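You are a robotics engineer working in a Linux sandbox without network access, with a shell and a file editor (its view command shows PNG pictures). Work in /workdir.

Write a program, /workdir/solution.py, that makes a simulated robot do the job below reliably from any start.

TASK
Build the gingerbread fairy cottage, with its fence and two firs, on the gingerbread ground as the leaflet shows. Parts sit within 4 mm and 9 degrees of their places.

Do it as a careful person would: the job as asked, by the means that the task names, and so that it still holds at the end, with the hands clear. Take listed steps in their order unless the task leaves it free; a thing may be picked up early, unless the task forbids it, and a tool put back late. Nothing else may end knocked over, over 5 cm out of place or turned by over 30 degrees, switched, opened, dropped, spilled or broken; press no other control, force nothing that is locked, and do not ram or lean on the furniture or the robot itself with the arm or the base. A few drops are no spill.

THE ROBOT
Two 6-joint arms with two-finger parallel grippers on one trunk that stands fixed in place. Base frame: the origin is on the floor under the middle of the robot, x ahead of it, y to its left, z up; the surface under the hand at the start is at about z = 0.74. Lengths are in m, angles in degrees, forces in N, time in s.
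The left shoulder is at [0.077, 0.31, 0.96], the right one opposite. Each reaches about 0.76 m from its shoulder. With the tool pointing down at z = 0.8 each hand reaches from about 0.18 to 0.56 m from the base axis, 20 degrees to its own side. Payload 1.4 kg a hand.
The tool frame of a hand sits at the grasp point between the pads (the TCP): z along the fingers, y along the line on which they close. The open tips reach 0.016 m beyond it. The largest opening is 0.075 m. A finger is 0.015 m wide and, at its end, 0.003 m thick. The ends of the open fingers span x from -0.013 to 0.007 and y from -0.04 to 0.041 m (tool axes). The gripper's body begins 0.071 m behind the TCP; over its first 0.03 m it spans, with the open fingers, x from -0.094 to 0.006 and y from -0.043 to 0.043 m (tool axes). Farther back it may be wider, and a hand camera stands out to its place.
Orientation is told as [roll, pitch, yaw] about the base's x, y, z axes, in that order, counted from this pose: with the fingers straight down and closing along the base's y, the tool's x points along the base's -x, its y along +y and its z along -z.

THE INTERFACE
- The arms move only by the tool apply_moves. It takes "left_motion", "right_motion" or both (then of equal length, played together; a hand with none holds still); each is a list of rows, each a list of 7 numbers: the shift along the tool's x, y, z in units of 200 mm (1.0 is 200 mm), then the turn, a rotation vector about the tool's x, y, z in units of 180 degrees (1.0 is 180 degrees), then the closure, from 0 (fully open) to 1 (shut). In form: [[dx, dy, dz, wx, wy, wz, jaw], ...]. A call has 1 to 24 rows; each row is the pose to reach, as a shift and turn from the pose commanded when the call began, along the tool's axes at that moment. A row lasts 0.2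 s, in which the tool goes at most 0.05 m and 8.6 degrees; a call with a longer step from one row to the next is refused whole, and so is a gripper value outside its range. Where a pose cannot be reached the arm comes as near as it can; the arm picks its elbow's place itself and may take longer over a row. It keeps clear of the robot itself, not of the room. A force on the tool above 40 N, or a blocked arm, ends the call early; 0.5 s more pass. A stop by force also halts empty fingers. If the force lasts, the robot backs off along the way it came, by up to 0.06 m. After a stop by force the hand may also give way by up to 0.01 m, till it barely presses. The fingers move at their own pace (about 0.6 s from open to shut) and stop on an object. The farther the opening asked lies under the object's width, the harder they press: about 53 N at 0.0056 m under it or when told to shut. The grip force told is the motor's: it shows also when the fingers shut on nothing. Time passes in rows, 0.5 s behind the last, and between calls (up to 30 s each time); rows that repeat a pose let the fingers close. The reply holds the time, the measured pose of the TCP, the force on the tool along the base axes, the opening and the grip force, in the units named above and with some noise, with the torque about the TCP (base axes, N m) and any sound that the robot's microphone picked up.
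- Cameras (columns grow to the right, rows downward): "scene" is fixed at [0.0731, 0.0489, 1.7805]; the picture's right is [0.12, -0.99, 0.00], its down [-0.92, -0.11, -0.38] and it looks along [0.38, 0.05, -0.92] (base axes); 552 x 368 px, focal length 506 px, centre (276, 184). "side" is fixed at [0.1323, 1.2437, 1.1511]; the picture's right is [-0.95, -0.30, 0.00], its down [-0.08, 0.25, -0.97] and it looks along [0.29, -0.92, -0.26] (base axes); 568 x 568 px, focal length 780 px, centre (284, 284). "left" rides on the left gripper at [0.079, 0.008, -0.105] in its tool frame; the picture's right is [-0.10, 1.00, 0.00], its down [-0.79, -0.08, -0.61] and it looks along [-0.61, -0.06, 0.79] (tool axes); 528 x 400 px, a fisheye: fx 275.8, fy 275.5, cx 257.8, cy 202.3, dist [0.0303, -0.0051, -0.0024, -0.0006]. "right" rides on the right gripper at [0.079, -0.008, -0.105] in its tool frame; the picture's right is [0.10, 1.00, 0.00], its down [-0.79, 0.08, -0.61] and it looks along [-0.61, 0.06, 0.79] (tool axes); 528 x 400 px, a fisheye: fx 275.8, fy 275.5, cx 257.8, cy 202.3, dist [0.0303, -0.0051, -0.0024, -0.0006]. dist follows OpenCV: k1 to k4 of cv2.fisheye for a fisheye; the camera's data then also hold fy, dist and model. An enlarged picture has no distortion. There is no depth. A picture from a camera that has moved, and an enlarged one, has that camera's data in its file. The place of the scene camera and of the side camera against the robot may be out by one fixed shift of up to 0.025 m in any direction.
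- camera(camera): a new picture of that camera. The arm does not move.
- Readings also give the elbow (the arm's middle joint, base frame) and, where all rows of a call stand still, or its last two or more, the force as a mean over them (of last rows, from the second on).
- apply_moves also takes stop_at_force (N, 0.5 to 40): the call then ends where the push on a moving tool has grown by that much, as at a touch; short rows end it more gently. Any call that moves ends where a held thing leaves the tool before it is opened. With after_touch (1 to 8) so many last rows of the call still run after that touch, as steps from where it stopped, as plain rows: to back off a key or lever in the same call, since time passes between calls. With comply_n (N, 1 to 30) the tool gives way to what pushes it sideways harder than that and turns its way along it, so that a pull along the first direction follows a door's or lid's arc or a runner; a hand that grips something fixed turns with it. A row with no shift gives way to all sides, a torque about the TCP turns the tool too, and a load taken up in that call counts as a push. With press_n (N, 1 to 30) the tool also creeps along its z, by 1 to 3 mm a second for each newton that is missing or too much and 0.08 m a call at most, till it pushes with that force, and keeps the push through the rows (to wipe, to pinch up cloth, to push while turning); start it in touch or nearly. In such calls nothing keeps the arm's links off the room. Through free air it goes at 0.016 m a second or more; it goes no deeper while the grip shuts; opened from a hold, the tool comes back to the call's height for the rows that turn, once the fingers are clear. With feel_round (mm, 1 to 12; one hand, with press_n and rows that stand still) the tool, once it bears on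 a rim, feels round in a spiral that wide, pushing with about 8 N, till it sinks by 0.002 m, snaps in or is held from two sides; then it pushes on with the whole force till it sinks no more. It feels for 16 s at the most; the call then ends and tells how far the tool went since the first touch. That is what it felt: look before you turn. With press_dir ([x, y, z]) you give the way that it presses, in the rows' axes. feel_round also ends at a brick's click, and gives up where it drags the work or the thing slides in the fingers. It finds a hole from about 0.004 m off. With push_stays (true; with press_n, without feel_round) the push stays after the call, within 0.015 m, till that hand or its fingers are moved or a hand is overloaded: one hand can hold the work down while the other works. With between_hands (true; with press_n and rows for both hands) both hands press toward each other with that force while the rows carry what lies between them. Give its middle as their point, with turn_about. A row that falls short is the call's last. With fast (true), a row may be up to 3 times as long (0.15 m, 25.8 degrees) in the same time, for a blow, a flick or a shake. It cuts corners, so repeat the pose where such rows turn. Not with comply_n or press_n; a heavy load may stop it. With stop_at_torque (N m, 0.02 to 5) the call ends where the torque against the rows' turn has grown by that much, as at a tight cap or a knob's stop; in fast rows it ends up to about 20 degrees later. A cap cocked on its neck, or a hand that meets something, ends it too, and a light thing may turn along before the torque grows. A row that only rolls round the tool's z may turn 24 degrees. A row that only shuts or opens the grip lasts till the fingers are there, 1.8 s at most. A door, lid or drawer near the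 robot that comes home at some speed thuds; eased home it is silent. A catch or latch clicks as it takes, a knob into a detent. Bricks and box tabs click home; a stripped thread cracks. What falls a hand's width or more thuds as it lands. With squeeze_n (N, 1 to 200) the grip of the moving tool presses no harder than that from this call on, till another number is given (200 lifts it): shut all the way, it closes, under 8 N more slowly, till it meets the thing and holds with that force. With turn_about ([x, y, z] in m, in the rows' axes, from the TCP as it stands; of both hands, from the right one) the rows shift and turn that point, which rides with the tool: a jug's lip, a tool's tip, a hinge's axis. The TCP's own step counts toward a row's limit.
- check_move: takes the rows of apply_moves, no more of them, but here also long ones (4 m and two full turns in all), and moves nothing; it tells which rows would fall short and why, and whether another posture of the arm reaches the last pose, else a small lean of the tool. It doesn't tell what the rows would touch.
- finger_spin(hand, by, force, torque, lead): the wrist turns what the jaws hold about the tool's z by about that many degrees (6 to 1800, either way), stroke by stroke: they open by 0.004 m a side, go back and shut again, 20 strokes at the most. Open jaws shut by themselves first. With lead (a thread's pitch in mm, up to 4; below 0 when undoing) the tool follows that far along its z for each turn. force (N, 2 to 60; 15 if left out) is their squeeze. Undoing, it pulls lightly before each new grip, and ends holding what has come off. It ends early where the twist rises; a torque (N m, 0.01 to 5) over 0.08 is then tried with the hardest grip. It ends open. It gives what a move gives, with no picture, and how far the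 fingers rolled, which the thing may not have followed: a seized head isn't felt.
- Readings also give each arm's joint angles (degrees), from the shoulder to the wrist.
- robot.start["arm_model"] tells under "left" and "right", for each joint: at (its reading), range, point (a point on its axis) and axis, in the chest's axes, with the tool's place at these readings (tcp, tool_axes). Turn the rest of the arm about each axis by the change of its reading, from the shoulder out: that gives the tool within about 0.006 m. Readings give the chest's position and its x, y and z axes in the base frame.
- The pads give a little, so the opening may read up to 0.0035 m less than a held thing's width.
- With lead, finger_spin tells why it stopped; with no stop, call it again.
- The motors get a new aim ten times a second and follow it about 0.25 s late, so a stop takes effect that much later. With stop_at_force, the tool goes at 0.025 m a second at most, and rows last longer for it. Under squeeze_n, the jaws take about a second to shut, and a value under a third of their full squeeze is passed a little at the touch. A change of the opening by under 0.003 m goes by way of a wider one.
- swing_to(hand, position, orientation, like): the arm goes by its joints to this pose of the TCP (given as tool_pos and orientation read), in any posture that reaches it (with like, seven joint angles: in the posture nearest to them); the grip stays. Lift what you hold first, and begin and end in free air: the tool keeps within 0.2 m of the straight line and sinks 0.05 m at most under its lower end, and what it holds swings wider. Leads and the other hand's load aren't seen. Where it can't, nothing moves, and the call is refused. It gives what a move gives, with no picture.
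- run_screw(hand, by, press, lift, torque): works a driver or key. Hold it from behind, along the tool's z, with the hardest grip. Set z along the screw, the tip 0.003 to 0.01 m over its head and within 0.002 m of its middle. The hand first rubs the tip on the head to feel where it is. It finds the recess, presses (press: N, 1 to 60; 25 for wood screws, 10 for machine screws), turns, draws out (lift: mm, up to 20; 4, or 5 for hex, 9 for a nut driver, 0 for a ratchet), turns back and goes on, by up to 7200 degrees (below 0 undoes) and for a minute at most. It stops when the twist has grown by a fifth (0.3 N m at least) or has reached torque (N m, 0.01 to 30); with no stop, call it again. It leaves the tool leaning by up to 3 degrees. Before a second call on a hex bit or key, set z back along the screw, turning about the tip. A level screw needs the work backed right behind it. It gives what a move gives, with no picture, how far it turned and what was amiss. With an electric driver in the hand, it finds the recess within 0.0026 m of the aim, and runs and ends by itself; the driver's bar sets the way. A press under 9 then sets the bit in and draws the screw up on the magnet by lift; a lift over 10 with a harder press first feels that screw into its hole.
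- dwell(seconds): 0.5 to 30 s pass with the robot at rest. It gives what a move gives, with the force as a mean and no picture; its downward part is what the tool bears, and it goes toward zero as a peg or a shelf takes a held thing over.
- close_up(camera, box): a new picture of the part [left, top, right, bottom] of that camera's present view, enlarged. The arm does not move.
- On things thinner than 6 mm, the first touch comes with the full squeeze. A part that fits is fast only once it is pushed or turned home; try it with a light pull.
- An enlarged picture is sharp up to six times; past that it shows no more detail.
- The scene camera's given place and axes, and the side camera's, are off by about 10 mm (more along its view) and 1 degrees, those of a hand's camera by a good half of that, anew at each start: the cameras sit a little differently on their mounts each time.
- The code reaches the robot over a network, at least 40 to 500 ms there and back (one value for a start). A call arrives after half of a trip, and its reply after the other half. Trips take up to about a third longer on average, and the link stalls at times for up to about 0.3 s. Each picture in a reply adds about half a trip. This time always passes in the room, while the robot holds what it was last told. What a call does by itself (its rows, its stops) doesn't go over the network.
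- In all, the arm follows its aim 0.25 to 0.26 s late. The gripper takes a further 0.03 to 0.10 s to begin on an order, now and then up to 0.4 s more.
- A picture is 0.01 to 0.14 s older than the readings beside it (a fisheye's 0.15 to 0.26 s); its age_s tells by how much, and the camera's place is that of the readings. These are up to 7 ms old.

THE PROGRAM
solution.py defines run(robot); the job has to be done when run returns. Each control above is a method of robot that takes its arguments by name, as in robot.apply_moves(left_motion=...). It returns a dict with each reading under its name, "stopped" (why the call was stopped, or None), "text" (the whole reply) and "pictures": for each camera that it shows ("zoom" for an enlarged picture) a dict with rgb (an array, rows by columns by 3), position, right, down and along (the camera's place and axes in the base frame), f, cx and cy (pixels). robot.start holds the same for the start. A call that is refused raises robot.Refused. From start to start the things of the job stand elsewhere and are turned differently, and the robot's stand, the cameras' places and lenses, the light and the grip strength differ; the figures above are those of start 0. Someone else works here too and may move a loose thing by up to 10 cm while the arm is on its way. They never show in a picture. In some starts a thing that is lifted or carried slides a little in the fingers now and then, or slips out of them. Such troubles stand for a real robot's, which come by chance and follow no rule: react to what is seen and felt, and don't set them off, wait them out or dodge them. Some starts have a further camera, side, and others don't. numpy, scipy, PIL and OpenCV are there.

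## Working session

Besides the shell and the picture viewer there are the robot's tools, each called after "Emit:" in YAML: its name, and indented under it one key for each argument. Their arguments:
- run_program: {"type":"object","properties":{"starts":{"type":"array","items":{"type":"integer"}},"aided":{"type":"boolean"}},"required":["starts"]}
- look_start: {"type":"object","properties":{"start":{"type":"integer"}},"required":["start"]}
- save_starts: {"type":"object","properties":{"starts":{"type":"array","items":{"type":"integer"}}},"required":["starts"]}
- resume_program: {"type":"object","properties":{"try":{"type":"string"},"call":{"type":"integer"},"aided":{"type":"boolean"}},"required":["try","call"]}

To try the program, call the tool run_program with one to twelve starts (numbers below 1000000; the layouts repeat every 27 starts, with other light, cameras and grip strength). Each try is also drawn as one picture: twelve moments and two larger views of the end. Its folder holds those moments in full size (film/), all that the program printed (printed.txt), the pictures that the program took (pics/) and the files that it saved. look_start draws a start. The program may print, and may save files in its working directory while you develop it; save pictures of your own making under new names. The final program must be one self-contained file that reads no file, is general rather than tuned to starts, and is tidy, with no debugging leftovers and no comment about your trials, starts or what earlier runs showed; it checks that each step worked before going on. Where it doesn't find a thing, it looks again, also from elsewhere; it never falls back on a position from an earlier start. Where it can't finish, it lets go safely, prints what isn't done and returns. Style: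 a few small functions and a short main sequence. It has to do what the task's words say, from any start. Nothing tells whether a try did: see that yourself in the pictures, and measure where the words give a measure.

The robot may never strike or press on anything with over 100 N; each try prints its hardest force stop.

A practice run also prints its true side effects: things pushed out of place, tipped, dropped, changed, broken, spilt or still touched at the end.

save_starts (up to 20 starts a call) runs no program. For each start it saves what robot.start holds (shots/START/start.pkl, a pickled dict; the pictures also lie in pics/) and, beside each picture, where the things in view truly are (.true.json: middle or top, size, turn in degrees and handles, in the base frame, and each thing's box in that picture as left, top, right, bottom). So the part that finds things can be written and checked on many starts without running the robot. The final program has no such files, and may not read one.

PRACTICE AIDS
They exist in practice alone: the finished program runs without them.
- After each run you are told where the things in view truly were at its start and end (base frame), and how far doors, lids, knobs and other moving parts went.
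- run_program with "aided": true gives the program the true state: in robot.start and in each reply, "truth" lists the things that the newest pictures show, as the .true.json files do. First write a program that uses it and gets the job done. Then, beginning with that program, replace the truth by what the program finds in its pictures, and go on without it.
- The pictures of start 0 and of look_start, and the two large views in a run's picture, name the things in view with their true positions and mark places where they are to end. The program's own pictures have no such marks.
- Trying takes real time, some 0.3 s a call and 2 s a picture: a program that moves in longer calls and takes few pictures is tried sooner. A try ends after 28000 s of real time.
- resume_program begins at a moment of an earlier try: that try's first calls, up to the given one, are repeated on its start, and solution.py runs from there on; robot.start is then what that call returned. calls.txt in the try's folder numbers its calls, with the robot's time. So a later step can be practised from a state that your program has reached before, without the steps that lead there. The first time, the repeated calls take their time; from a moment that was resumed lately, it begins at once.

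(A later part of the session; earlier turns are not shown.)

```bash
cd /workdir && wc src/*.py && ls dev | head -150 | tr '\n' ' '
```

```text
    92    398   2811 src/10_geometry.py
   144    949   6872 src/20_shapes.py
    44    566   3770 src/25_parts.py
   232   1786  13396 src/30_vision.py
   228   1410  11147 src/40_arm.py
   191   1179   9274 src/50_room.py
   117    797   6356 src/60_look.py
   218   1468  11074 src/65_find.py
   207   1670  11310 src/70_grips.py
   539   3513  27028 src/80_work.py
  2012  13736 103038 total
__pycache__ arm0.py at.py cal.pkl cal1.py cal2.pkl cal2.py cal3.py cheat.py cl.py dv.py e1.py ed.py exp1.py exp2.py exp24.py exp25.py exp26.py exp27.py exp3.py exp4.py exp40.py exp5.py exp6.py exp7.py exp8.py faces.py fake.py gfit.py hs.py kin.py log.py m1.txt m2.txt main_ctx10.py mock.py places.pkl reach.py rec.py resume.py shp.pkl shp.py smoke.py st.py t1.pkl t1.py t10.py t11.py t12.py t13.py t14.py t15.py t16.py t17.py t18.py t19.py t2.py t20.py t21.py t22.py t23.py t24.py t25.py t26.py t27.py t28.py t3.py t30.py t31.py t32.py t33.py t34.py t35.py t36.py t37.py t38.py t39.py t4.py t40.py t41.py t42.py t43.py t44.py t45.py t46.py t47.py t5.py t50.py t51.py t52.py t53.py t54.py t55.py t56.py t57.py t58.py t59.py t6.py t60.py t61.py t62.py t63.py t64.py t65.py t66.py t67.py t68.py t69.py t7.py t70.py t71.py t72.py t73.py t74.py t75.py t76.py t8.py t80.py t81.py t82.py t83.py t84.py t85.py t86.py t87.py t88.py t9.py util.py 
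```

```bash
cd /workdir && cat src/80_work.py
```

```text
# ---------------------------------------------------------------- handling the parts

def let_go(room, arm, grip):
    """Opens the fingers a little for the part to settle between them, then as far as there is room, and draws them back."""
    arm.load = None
    arm.play([arm.q])
    away = arm.T @ pose(grip.out * (grip.back + 3))
    obstacles = np.r_[room.things(), room.limbs(room.other(arm))]
    roomy = [wide for wide in (15, 19, 28, 38, 50) if keeps_off(hand(wide), np.array([arm.T, away]), obstacles).min() > wide / 8]
    arm.jaws(max(arm.opening, min(grip.width + 4.5, WIDEST)), rows=4)
    if not grip.by_horn:
        arm.jaws(max([grip.opening] + roomy))
    arm.slide(away, pace=0.25, rest=1)


def approach(room, arm, grip, part, views, within=np.eye(4)):
    """Brings the open hand to a part, looks once more and puts the fingers round it. Gives the tool's pose on the part."""
    expected = part.T @ within @ grip.T
    arm.opening = grip.opening
    room.travel(arm, arm.solve(part.T @ within @ grip.away), rest=1)
    if not measure(room, [part], views + [snap(room, arm, part.centre, part.shape.radius + 15)]):
        raise Trouble(f"the {part.shape.name} is no longer where it was")
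    goal, trim = part.T @ within @ grip.T, np.zeros(6)
    if norm(gap(expected, goal) * (1, 1, 1, 1.5, 1.5, 1.5)) > 18:
        raise Trouble(f"the {part.shape.name} has moved")
    arm.slide(goal @ pose(grip.out * grip.back))
    try:
        near = goal @ pose(grip.out * 27 * grip.by_horn)
        arm.slide(near @ pose(grip.out * 12), pace=0.25)
        for _ in range(3):
            passed, miss = arm.stroke(near @ pose(grip.out * 10), near, 1.5, trim)
            if passed > -1.5 and norm(np.cross(gap(near, arm.T)[:3], grip.out)) < 2:
                break
            trim += 0.8 * miss
        if grip.by_horn and passed > -3.5:
            passed, _ = arm.stroke(near, goal, 1, trim)
        if passed < -3.5 - grip.by_neck - 3.5 * (put(goal, arm.hand.tips)[:, 2].min() < TABLE + 3):
            raise Trouble(f"something is in the way of the fingers at the {part.shape.name}")
    except Trouble:
        arm.slide(goal @ pose(grip.out * grip.back), pace=0.25)
        raise
    return grip.T @ nudge(gap(goal, arm.T) * (1, 0, 1, 0, 1, 0))


def grasp(room, hold, part, views):
    arm, grip = hold.arm, hold.grip
    held = approach(room, arm, grip, part, views)
    part.squash = np.maximum(part.squash, np.eye(3)[np.abs(held[:3, 1]).argmax()] * max(1.8 / grip.width, 0.04))
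    if not arm.clasp(*((12.5, 2) if part.shape is ROLL else (grip.width, 7))):
        let_go(room, arm, grip)
        raise Trouble(f"the fingers missed the {part.shape.name}")
    arm.load, arm.grasp, part.built = part, held, False


def pick(room, hold, part, views):
    arm, rise = hold.arm, headroom(room, part)
    room.park(room.other(arm))
    grasp(room, hold, part, views)
    arm.slide(shift(z=rise) @ arm.tool(arm.aim), pace=0.25)


def meeting(room, giver, hold):
    """A posture of the giver in which the other arm can take the part over, and its weight does not twist the grip."""
    part, taker = giver.load, hold.arm
    turns = pose(turn=Rotation.random(30000, RANDOM.integers(1000)).as_rotvec(degrees=True))
    turns[::3] = spin(Z, RANDOM.uniform(0, 360, 10000)) @ UPRIGHT
    middles = RANDOM.uniform((260, -120, 860), (500, 160, 1020), (30000, 3))
    poses = pose(middles) @ turns @ pose(-part.shape.middle)
    q = np.array([[arm.solve(poses @ grip.T), arm.solve(poses @ grip.away)] for arm, grip in ((giver, giver.grip), (taker, hold.grip))])
    tool = poses @ giver.grasp
    lever = np.cross(middles - tool[:, :3, 3], tool[:, :3, 1])[:, 2]
    cost = strain(q).max(1).sum(0) + rows_between(giver.q, q[0, 0]) / 20 + rows_between(taker.q, q[1, 0]) / 40 + abs(lever) / 20
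    obstacles = room.things(but=[part])
    for k in np.argsort(cost)[:40]:
        between = norm(giver.balls(q[0, 0, k])[:, None] - taker.balls(q[1, 0, k])).min()
        space = min(room.clearance(giver, q[0, :, k], obstacles).min(), room.clearance(taker, q[1, :, k], obstacles).min())
        if cost[k] < 100 and between > 120 and space > 25:
            return q[0, 0, k]
    raise Trouble("the hands find no place to meet")


def hand_over(room, giver, hold):
    part, taker = giver.load, hold.arm
    room.park(taker)
    room.travel(giver, meeting(room, giver, hold), rest=1)
    views = [snap(room, giver, part.centre, part.shape.radius + 15)]
    if not examine(room, taker, [part], views, least=2):
        raise Trouble(f"the {part.shape.name} cannot be made out in the hand")
    if not takeover(giver.grip, hold, least=1):
        raise Trouble(f"the {part.shape.name} has shifted in the hand")
    grasp(room, hold, part, views)
    let_go(room, giver, giver.grip)


def resting_poses(room, shape, count):
    """Random poses of a part over the table, more or less flat, at no particular height."""
    lying = UPRIGHT @ spin(Z, RANDOM.uniform(0, 360, count)) if shape is ROLL else spin(X, RANDOM.choice((0, 180 * (shape is not ROOF)), count))
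    tilts = RANDOM.normal(size=(count, 3)) * RANDOM.choice((0, 15, 45), (count, 1))
    spots = pose(lifted(RANDOM.uniform(*room.table, (count, 2)), 0), tilts)
    return spots @ spin(Z, RANDOM.uniform(0, 360, count)) @ lying @ pose(-shape.middle)


def set_down(room, arm, pull=0 * Z):
    """Lays what a hand holds on the table, clear of all things and of a pull on the ground, if possible handy for its place."""
    part = arm.load
    poses, outline = resting_poses(room, part.shape, 20000), thin(part.shape.cloud, 80)
    points = put(poses, outline)
    lawns = put(pose(np.outer((0, 0.5, 1), pull)) @ room.ground.T, GROUND.cloud).reshape(-1, 3)
    taken = np.r_[points_on(room.known(but=[part])), room.racks, lawns]
    space, to_board = (KDTree(np.r_[things[:, :2], [(0, 0)]]).query(points[..., :2])[0].min(1) for things in (taken, room.boards))
    poses[:, 2, 3] += TABLE + 3 + 8 * (to_board < 10) - points[..., 2].min(1)
    q = arm.solve(np.stack([poses @ arm.grasp, poses @ arm.grip.away, shift(z=50) @ poses @ arm.grasp], 1))
    cost = strain(q).max(1) + np.ptp(points[..., 2], axis=1) / 4 + rows_between(arm.q, q[:, 0]) / 10 + 15 * (to_board < 30)
    cost += 2 * np.maximum(40 - space, 0) + 3 * np.maximum(box_distance(points[..., :2], *room.table).max(1), 0) + 100 * (space < 20)
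    onward = thin(landings(room, part, grips(part.shape)), 16)
    flat = poses if part.shape is not ROLL else poses @ spin(Z, np.degrees(np.arctan2(-poses[:, 2, 0], poses[:, 2, 1])))
    awkward = [strain(hold.arm.solve(np.array([flat, shift(z=40) @ flat]) @ hold.grip.T)).max(0) for hold in onward]
    cost -= 6 * np.log1p(np.sum(np.reshape(awkward, (-1, len(cost))) < 1, 0))
    obstacles = room.things(but=[part])
    for k in np.argsort(cost)[:np.sum(cost < 80)]:
        if room.clearance(arm, q[k], obstacles, hand(arm.grip.opening)).min() > 3:
            room.travel(arm, q[k, 2])
            arm.slide(poses[k] @ arm.grasp, pace=0.25, rest=1)
            return let_go(room, arm, arm.grip)
    raise Trouble(f"no free spot for the {part.shape.name}")


# ---------------------------------------------------------------- bringing things within reach

def tow(room, riders, ways, pull, views):
    """Pulls things over the table, with a finger that is put in or behind the first of them.

    The soft joints are told more and more until they follow, so that the finger keeps its height and does not tip out.
    """
    hold = cheapest(holds(room, riders[0], riders[0].T, pull, ways), riders[0])
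    arm = hold.arm
    room.park(room.other(arm))
    approach(room, arm, hold.grip, riders[0], views)
    start, trim = arm.T, arm.aim - arm.q
    try:
        for along in np.arange(8, norm(pull) + 48, 12).clip(max=norm(pull)):
            goal = arm.solve(pose(along * unit(pull)) @ start)
            arm.play([np.clip(goal + trim, *LIMITS.T)] * 2)
            trim = np.clip(trim + 0.5 * (goal - arm.q), -12, 12)
            if (arm.T - start)[:3, 3] @ unit(pull) > norm(pull) - 4:
                break
    finally:
        for part in riders:
            room.found(part, pose((arm.T - start)[:3, 3] * (1, 1, 0)) @ part.T)
        arm.play([arm.q] * 2)
        arm.slide(arm.T @ shift(z=-hold.grip.back), pace=0.25)


def draw_rack_near(room, part):
    """Pulls the rack in which a part stands a little nearer, by the foremost plate in it."""
    racked = [other for other in room.known() if other.T[2, 1] > 0.95 and other.shape is not ROLL and not other.built]
    riders = sorted((other for other in racked if norm(other.centre - part.centre) < 180), key=lambda other: other.centre[0])
    if part not in riders or part.centre[0] < 500:
        raise Trouble(f"no hand can bring the {part.shape.name} to its place")
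    views, normal = locate(room, riders[0]), riders[0].T[:3, 2] * (1, 1, 0)
    tow(room, riders, [grip for grip in grips(riders[0].shape) if grip.width == 7], -60 * np.sign(normal[0]) * normal, views)
    presumed = riders[0].T
    locate(room, riders[0])
    for other in riders[1:]:
        other.T = pose((riders[0].T - presumed)[:3, 3] * (1, 1, 0)) @ other.T
    room.racks = np.r_[room.racks, points_on(riders)]


def hooks(room, pull):
    """Grips that can shift the ground, with one finger in a slot or behind an edge and the other in the air."""
    way, pins, found = unit(pull) @ room.ground.T[:3, :3], [], []
    for x, y, *halves in RINGS:
        slot, half = shift(x, y) @ spin(Z, 90 * np.argmax(halves)), max(halves) - 17
        lengthwise = way @ slot[:3, 0]
        pins += [slot @ shift(spot) for spot in (np.linspace(-half, half, 5) if abs(lengthwise) < 0.45 else [half * np.sign(lengthwise)])]
    for heading, half, out in (0, 150, 100), (90, 100, 150), (180, 150, 100), (270, 100, 150):
        edge = spin(Z, heading) @ shift(y=-out - 6)
        pins += [edge @ shift(spot) for spot in range(20 - half, half, 20) if way @ edge[:3, 1] > 0.7]
    for pin in pins:
        cost = abs(np.cross(pin[:3, 3], way)[2]) / 15 - pin[:3, 3] @ way / 40
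        for flip, side, lean in grid((0, 180), (1, -1), (-27, -15, 0, 15, 27)):
            T = pin @ spin(Z, flip) @ spin(Y, lean) @ DOWN @ spin(X, 9 * side) @ shift(0, -side * 39, -7)
            found.append(Grip(GROUND, T, WIDEST, cost + (lean / 15) ** 2 - 3 * T[:3, 2] @ way))
    return found


def berth(room, pull, points):
    """How far the points keep from the ground while it is shifted."""
    local = put(inv(pose(np.outer(np.linspace(0.1, 1, 10), pull)) @ room.ground.T), points)
    return box_distance(local[..., :2], (-160, -110), (160, 110)).min(initial=100)


def in_way(room, pull):
    loose = [part for part in room.parts if part.shape in (ROOF, ROLL) and part.on_table]
    return [part for part in loose if pull.any() and berth(room, pull, points_on([part])) < 10]


def rehearse(room, grounds):
    """How hard the job would be with the ground at each of the poses: the fewer holds will do for a part, the harder."""
    trial, costs, built = copy.copy(room), np.zeros(len(grounds)), np.zeros((0, 4))
    trial.leaflet = room.leaflet[:0]
    for k, part in enumerate(room.parts):
        if not part.built:
            trial.parts = room.parts[k:]
            starts = {(hold.arm, hold.grip) for hold in pickups(trial, part)}
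            free = [(twin, [grip for grip in part.grips if keeps_off(hand(grip.opening), twin @ [grip.T, grip.away], built).min() > 2])
                    for twin in twins(part.shape, part.place)]
            trial.parts = []
            for n, ground in enumerate(grounds):
                goals = [hold for twin, ways in free for hold in holds(trial, part, ground @ twin, (part.entry + HOVER) * Z, ways)]
                costs[n] += 50 * (not goals) + 20 * np.exp(-len(goals) / 4) + 6 * np.exp(-sum((goal.arm, goal.grip) in starts for goal in goals) / 2)
        built = np.r_[built, lifted(put(part.place, part.shape.cloud), 0)]
    return costs


def doable(room, pull):
    """Whether each plate can be brought to its place, once the ground is shifted."""
    trial = copy.copy(room)
    trial.ground, *trial.parts = map(copy.copy, (room.ground, *room.parts))
    trial.found(trial.ground, pose(pull) @ room.ground.T)
    for part in trial.parts:
        if not part.built and part.shape not in (ROOF, ROLL) and not plan(trial, part) and perch(trial, part) is None:
            return False
        part.T, part.built = trial.ground.T @ part.place, True
    return True


def toil(room, pull):
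    """How much harder than usual it is to get a finger to where it can shift the ground."""
    if not pull.any():
        return 0
    found = holds(room, room.ground, room.ground.T, pull, hooks(room, pull))
    return max(min((hold.cost + hold.grip.cost for hold in found), default=60) - 4, 0)


def best_pull(room):
    """The shift of the ground that makes the job easiest, as far as table, racks and boards allow; none if it gains little."""
    x, y = room.ground.T[:2, 3]
    brink = room.boards[:, 0].min(initial=room.table[0][0] + 35) + 35  # any nearer, and the ground might tip off the table
    pulls = grid(np.arange(max(335, brink), 470, 25) - x, np.arange(-160, 161, 20), (0,))
    least = [min(wanted, berth(room, 0 * Z, points) - 2) for wanted, points in ((22, room.racks), (6, room.boards))]
    pulls = [pull for pull in pulls if norm(pull) > 25 and -50 < y + pull[1] < 160 and
             berth(room, pull, room.racks) > least[0] and berth(room, pull - 20 * unit(pull), room.boards) > least[1]]
    pulls = np.array([0 * Z] + thin(pulls, 450 // sum(not part.built for part in room.parts)))
    effort = [3 * pull.any() + norm(pull) / 100 + 1.5 * len(in_way(room, pull)) + max(brink + 60 - x - pull[0], 0) / 5 for pull in pulls]
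    costs = rehearse(room, pose(pulls) @ room.ground.T) + effort
    best = pulls[sorted(np.argsort(costs)[:12], key=lambda k: costs[k] + toil(room, pulls[k]))[:6]]
    return next((pull for pull in best if doable(room, pull)), best[0])


def draw_ground(room, pull):
    """Shifts the ground, after laying aside what is in its way."""
    for part in in_way(room, pull):
        views = locate(room, part)
        pick(room, cheapest(pickups(room, part), part), part, views)
        set_down(room, room.holder(part), pull)
    start, views = room.ground.centre, locate_ground(room)
    if norm(room.ground.centre - start) > 15:
        raise Trouble("the ground has moved")
    tow(room, [room.ground], hooks(room, pull), pull, views)


def bring_near(room, done=lambda: False):
    """Pulls the racks and the ground nearer, where the hands could not reach all over them."""
    for attempt in range(6):
        try:
            for arm in room.arms:
                if arm.load:
                    set_down(room, arm)
            if attempt:
                locate_ground(room)
            for part in room.parts:
                if part.shape not in (ROOF, ROLL) and not part.built and not pickups(room, part):
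                    draw_rack_near(room, part)
            pull = 0 * Z if done() else best_pull(room)
            if not pull.any():
                return
            draw_ground(room, pull)
        except Trouble as trouble:
            print(f"{trouble}; trying again")


# ---------------------------------------------------------------- putting the parts in

def twin_of(room, part, T):
    """Of a part's place and its twin, the one that is nearer to the pose T."""
    return min(twins(part.shape, part.place), key=lambda twin: norm(gap(room.ground.T @ twin, T)[3:]))


def offset(room, part, point):
    """How a point of the part lies off its place, and how the part is turned, in the place's axes."""
    off = gap(room.ground.T @ twin_of(room, part, part.T) @ pose(point), part.T @ pose(point))
    off[5] *= part.shape is not ROLL
    return off


def seated(room, part):
    """Whether a part sits well within the limits, or will once it is let go.

    A tab cannot be far out along its slot, nor a plate too deep in it, and the roll finds the ridge's groove by itself.
    """
    off, held = offset(room, part, part.shape.middle), room.holder(part)
    if part.shape not in (ROOF, ROLL):
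        off[:2] *= 0.5 if part.place[2, 3] < 0 else 1, 0.5 if held or off[1] < 0 else 1
    elif part.shape is ROLL:
        off[:3] *= (0.7, 0.3, 1.3) if held else (0.4, 0.4, 0.7)
    return norm(off[:3]) < 3 and norm(off[3:]) < 5


def leaning(room, part):
    """Whether a plate has its foot down in its slot, however it leans."""
    off = offset(room, part, (0, 6, 0))
    return part.shape not in (ROOF, ROLL) and norm(off[:3] * (0.5, 1, 0.7)) < 3.5 and norm(off[4:]) < 5 and abs(off[3]) < 30


def corner_first(part, mouth, end, lift):
    """Poses that put a tab into the mouth of its slot with one corner, draw that to the slot's end and lower the other one."""
    foot = part.shape.prisms[0].loops[0]
    half = foot[foot[:, 1] == 0, 0].max()
    return np.array([mouth @ shift(end * (half + along), -down) @ spin(Z, -end * np.degrees(share * lift / (2 * half))) @ shift(-end * half)
                     for along, down, share in ((-2, 0, 1), (3, 3.5, 1), (4, 3.5, 1), (4, 4.5, 0.6), (3, 5.5, 0.2))])


def start_in(room, arm, part, goal, aside, trim):
    """Dabs a plate lightly at the mouth of its slot, a tab with one corner first, and tells if it went in."""
    mouth, obstacles = shift(z=part.entry) @ goal @ shift(z=aside), room.things(but=[part])

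    def merit(way):
        poses = corner_first(part, mouth, *way)
        q = arm.solve(np.r_[shift(z=10) @ poses[:1], poses] @ arm.grasp)
        space = min(room.clearance(arm, q, obstacles, arm.hand).min(), keeps_off(part.shape, poses[:1], obstacles)[0])
        return min(ease(q).min(), 6) + 2 * min(space, 4) + way[1] + way[0] * arm.grasp[0, 3] / 20

    first, *steps = corner_first(part, mouth, *max(grid((1, -1), (5.5, 4, 2.5)), key=merit)) if part.place[2, 3] < 0 else [mouth]
    arm.slide(shift(z=10) @ first @ arm.grasp)
    _, miss = arm.stroke(shift(z=9) @ first @ arm.grasp, first @ arm.grasp, 3.5 if steps else 4, trim)
    trim += 0.6 * miss
    if steps:
        arm.play(arm.solve(np.array(steps) @ arm.grasp) + trim)
    return (mouth - part.T)[2, 3] > 2.5


def push_home(arm, part, goal, trim):
    """Lowers a plate in stages, with a little circling that grows where it sticks. Tells if it got down."""
    height, sway = part.entry - 5, 1.2
    while sway < 5:
        heights = np.linspace(height, max(height - 14, -4), 9)[1:]
        turn = np.arange(8) * np.pi / 2.5
        circling = np.c_[np.cos(turn), np.sin(turn), np.zeros(8)] * sway * np.linspace(1.5, 0, 8)[:, None].clip(0, 1)
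        arm.play(arm.solve(goal @ pose(circling[:, [0, 2, 1]] + np.outer(heights, Y)) @ arm.grasp) + trim)
        over = (part.T - goal)[2, 3]
        if heights[-1] == -4 and over < 2:
            return True
        height, sway = (height, sway + 1.8) if over > heights[-1] + 5.9 else (heights[-1], sway)
    return over < 5.5


def lay_on(arm, part, goal, trim):
    """Lowers a roof into its hooks, or the roll to just over the ridge, where the fingers would meet the roofs."""
    end = shift(z=3 * (part.shape is ROLL)) @ goal @ arm.grasp
    arm.slide(shift(z=part.entry) @ end)
    for _ in range(4):
        passed, miss = arm.stroke(shift(z=part.entry - 1) @ end, end, 2, trim)
        if norm((arm.T - end)[:2, 3]) < 1.5:
            break
        trim += 0.6 * miss
    return passed > -2.5


def watch(room, arm, part, wanted=lambda: True):
    """Measures a part and the ground with both cameras."""
    views = [snap(room, each, *scene(room, part)) for each in (room.other(arm), arm)]
    return examine(room, room.other(arm), [part, room.ground], views, 2, wanted)


def insert(room, arm, part, place):
    """Puts the held part into a place, which is told in the ground's frame, while the other hand watches."""
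    observer, trim, down = room.other(arm), np.zeros(6), False
    room.park(observer)
    hover = shift(z=part.entry + HOVER) @ room.ground.T @ place @ arm.grasp
    room.travel(arm, arm.solve(hover))
    arm.bound = np.array([hover, room.ground.T @ place @ arm.grasp, room.ground.T @ place @ arm.grip.away])
    try:
        vantage(room, observer, [part, room.ground], *scene(room, part), [(arm.T @ arm.mount)[:3, 3]])
        for aside in 0, 0, 0.8, -0.8, 0, 1.5, -1.5:
            if not (down and part.shape is ROLL or watch(room, arm, part)):
                raise Trouble(f"the {part.shape.name} cannot be made out over its place")
            goal = room.ground.T @ place
            try:
                if part.shape in (ROOF, ROLL):
                    down = lay_on(arm, part, goal, trim)
                else:
                    down = start_in(room, arm, part, goal, aside, trim) and push_home(arm, part, goal, trim)
                if down:
                    watch(room, arm, part, lambda: seated(room, part))
                if down and seated(room, part):
                    let_go(room, arm, arm.grip)
                    return watch(room, arm, part, lambda: seated(room, part))
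            finally:
                if arm.load:
                    arm.slide(shift(z=(hover - arm.tool(arm.aim))[2, 3]) @ arm.tool(arm.aim), pace=0.25, rest=2)
    finally:
        arm.bound = arm.bound[:0]
    raise Trouble(f"the {part.shape.name} does not go in")


def straighten(room, part, views):
    """Sets a leaning plate upright, with fingers that close round it but do not grip it."""
    place = twin_of(room, part, part.T)
    ways = [Grip(part.shape, grip.T, width, grip.cost + 30 / width - grip.T[1, 3] / 15)
            for grip in grips(part.shape) if grip.width == 7 for width in (20, 38, 60)]
    hold = cheapest(holds(room, Part(part.shape), room.ground.T @ place, 0 * Z, ways), part)
    room.park(room.other(hold.arm))
    approach(room, hold.arm, hold.grip, room.ground, views, within=place)
    for opening in np.linspace(hold.grip.opening, 9.5, 4)[1:]:
        hold.arm.jaws(opening, rows=2)
    part.T = room.ground.T @ place
    let_go(room, hold.arm, Grip(part.shape, hold.grip.T, 7))


def stop_over(room, part, spare):
    """Stands a part in a spare place for a while."""
    place, part.place = part.place, spare
    try:
        build(room, part, attempts=3)
    finally:
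        part.place, part.built = place, False


def carry_in(room, part, views, whim):
    """Takes a part up, hands it over as need be and puts it in, or else makes that possible. Tells if it sits."""
    hold = plan(room, part, whim)
    spare = perch(room, part) if hold is None or hold.cost > 16 else None
    if spare is not None:
        return stop_over(room, part, spare)
    if hold is None and part.by_neck_only:
        part.by_neck_only = False
        return False
    if hold is None:
        if part.shape in (ROOF, ROLL) and not room.holder(part) and landings(room, part, grips(part.shape)):
            pick(room, cheapest(pickups(room, part), part), part, views)
        return set_down(room, room.holder(part)) if room.holder(part) else bring_near(room)
    if not room.holder(part):
        pick(room, hold, part, views)
    while isinstance(hold.then, Hold):
        hand_over(room, hold.arm, hold.then)
        hold = hold.then
    return insert(room, hold.arm, part, twin_of(room, part, hold.then))


def build(room, part, attempts=10):
    """Brings a part into its place from wherever it is, and tries again where a step does not work."""
    for attempt in range(attempts):
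        try:
            if attempt:
                locate_ground(room)
            held = room.holder(part)
            views = [] if held else locate(room, part)
            if not held and not seated(room, part) and leaning(room, part):
                straighten(room, part, views)
            elif not held and seated(room, part) or carry_in(room, part, views, whim=min(attempt, 3)):
                part.built = True
                return
        except Trouble as trouble:
            print(f"{trouble}; trying again")
    raise Trouble(f"the {part.shape.name} could not be put in")


# ---------------------------------------------------------------- the job

def secure(room, parts):
    """Checks parts that are built in and mends them. One that cannot be mended but is still in stays as it is."""
    for part in parts:
        try:
            build(room, part, attempts=4)
        except Trouble:
            if not part.built:
                raise
            print(f"The {part.shape.name} may not sit well.")


def allot(room):
    """Gives each part its place. Of like parts the nearest goes first, to the place that is farthest from its arm."""
    for shape in dict.fromkeys(part.shape for part in room.parts):
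        like = [part for part in room.parts if part.shape is shape]
        shoulder = (60, 300 * room.free_arm(like[0].centre[1]).side)
        places = sorted((item[1:] for step in LEAFLET for item in step if item[0] is shape),
                        key=lambda item: -norm((room.ground.T @ item[0])[:2, 3] - shoulder))
        for part, T, (place, entry) in zip(like, sorted((part.T for part in like), key=lambda T: T[0, 3]), places):
            part.T, part.place, part.entry = T, place, entry


def touches(part, other):
    return part.shape.distance(put(inv(part.place) @ other.place, other.shape.cloud)).min() < 3


def uppermost(room):
    """The parts that are built in and can still be set right: not the walls, and none that another one but a wall rests on."""
    built = [part for part in room.parts if part.built and part.shape is not WALL]
    return [part for k, part in enumerate(built) if not any(touches(later, part) for later in built[k + 1:])]


def spare_firs(room):
    """Shifts the ground, if need be, so that the firs can go in by their necks; a grip on their faces may flatten them."""
    for part in room.parts:
        part.by_neck_only = part.shape in (FORK, POINT)
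    if not doable(room, 0 * Z):
        bring_near(room, done=lambda: doable(room, 0 * Z))


def assemble(room):
    """Builds the parts in, in the leaflet's order. Those that a part will rest on are checked before it, and all at the end."""
    for part in room.parts:
        if not part.built:
            secure(room, [other for other in uppermost(room) if touches(part, other)])
            build(room, part)
        if part.shape is ROLL:
            spare_firs(room)
    secure(room, uppermost(room))


def run(robot):
    room = Room(robot)
    try:
        for arm in room.arms:
            arm.anchor()
            room.park(arm)
        learn_arms(room, glimpse(robot))
        survey(room)
        allot(room)
        bring_near(room)
        assemble(room)
    except Trouble as trouble:
        print(f"Stopped because {trouble}. Not built in:", ", ".join(part.shape.name for part in room.parts if not part.built))
    for arm in room.arms:
        with contextlib.suppress(Trouble):
            if arm.load:
                set_down(room, arm)
            room.park(arm)
```

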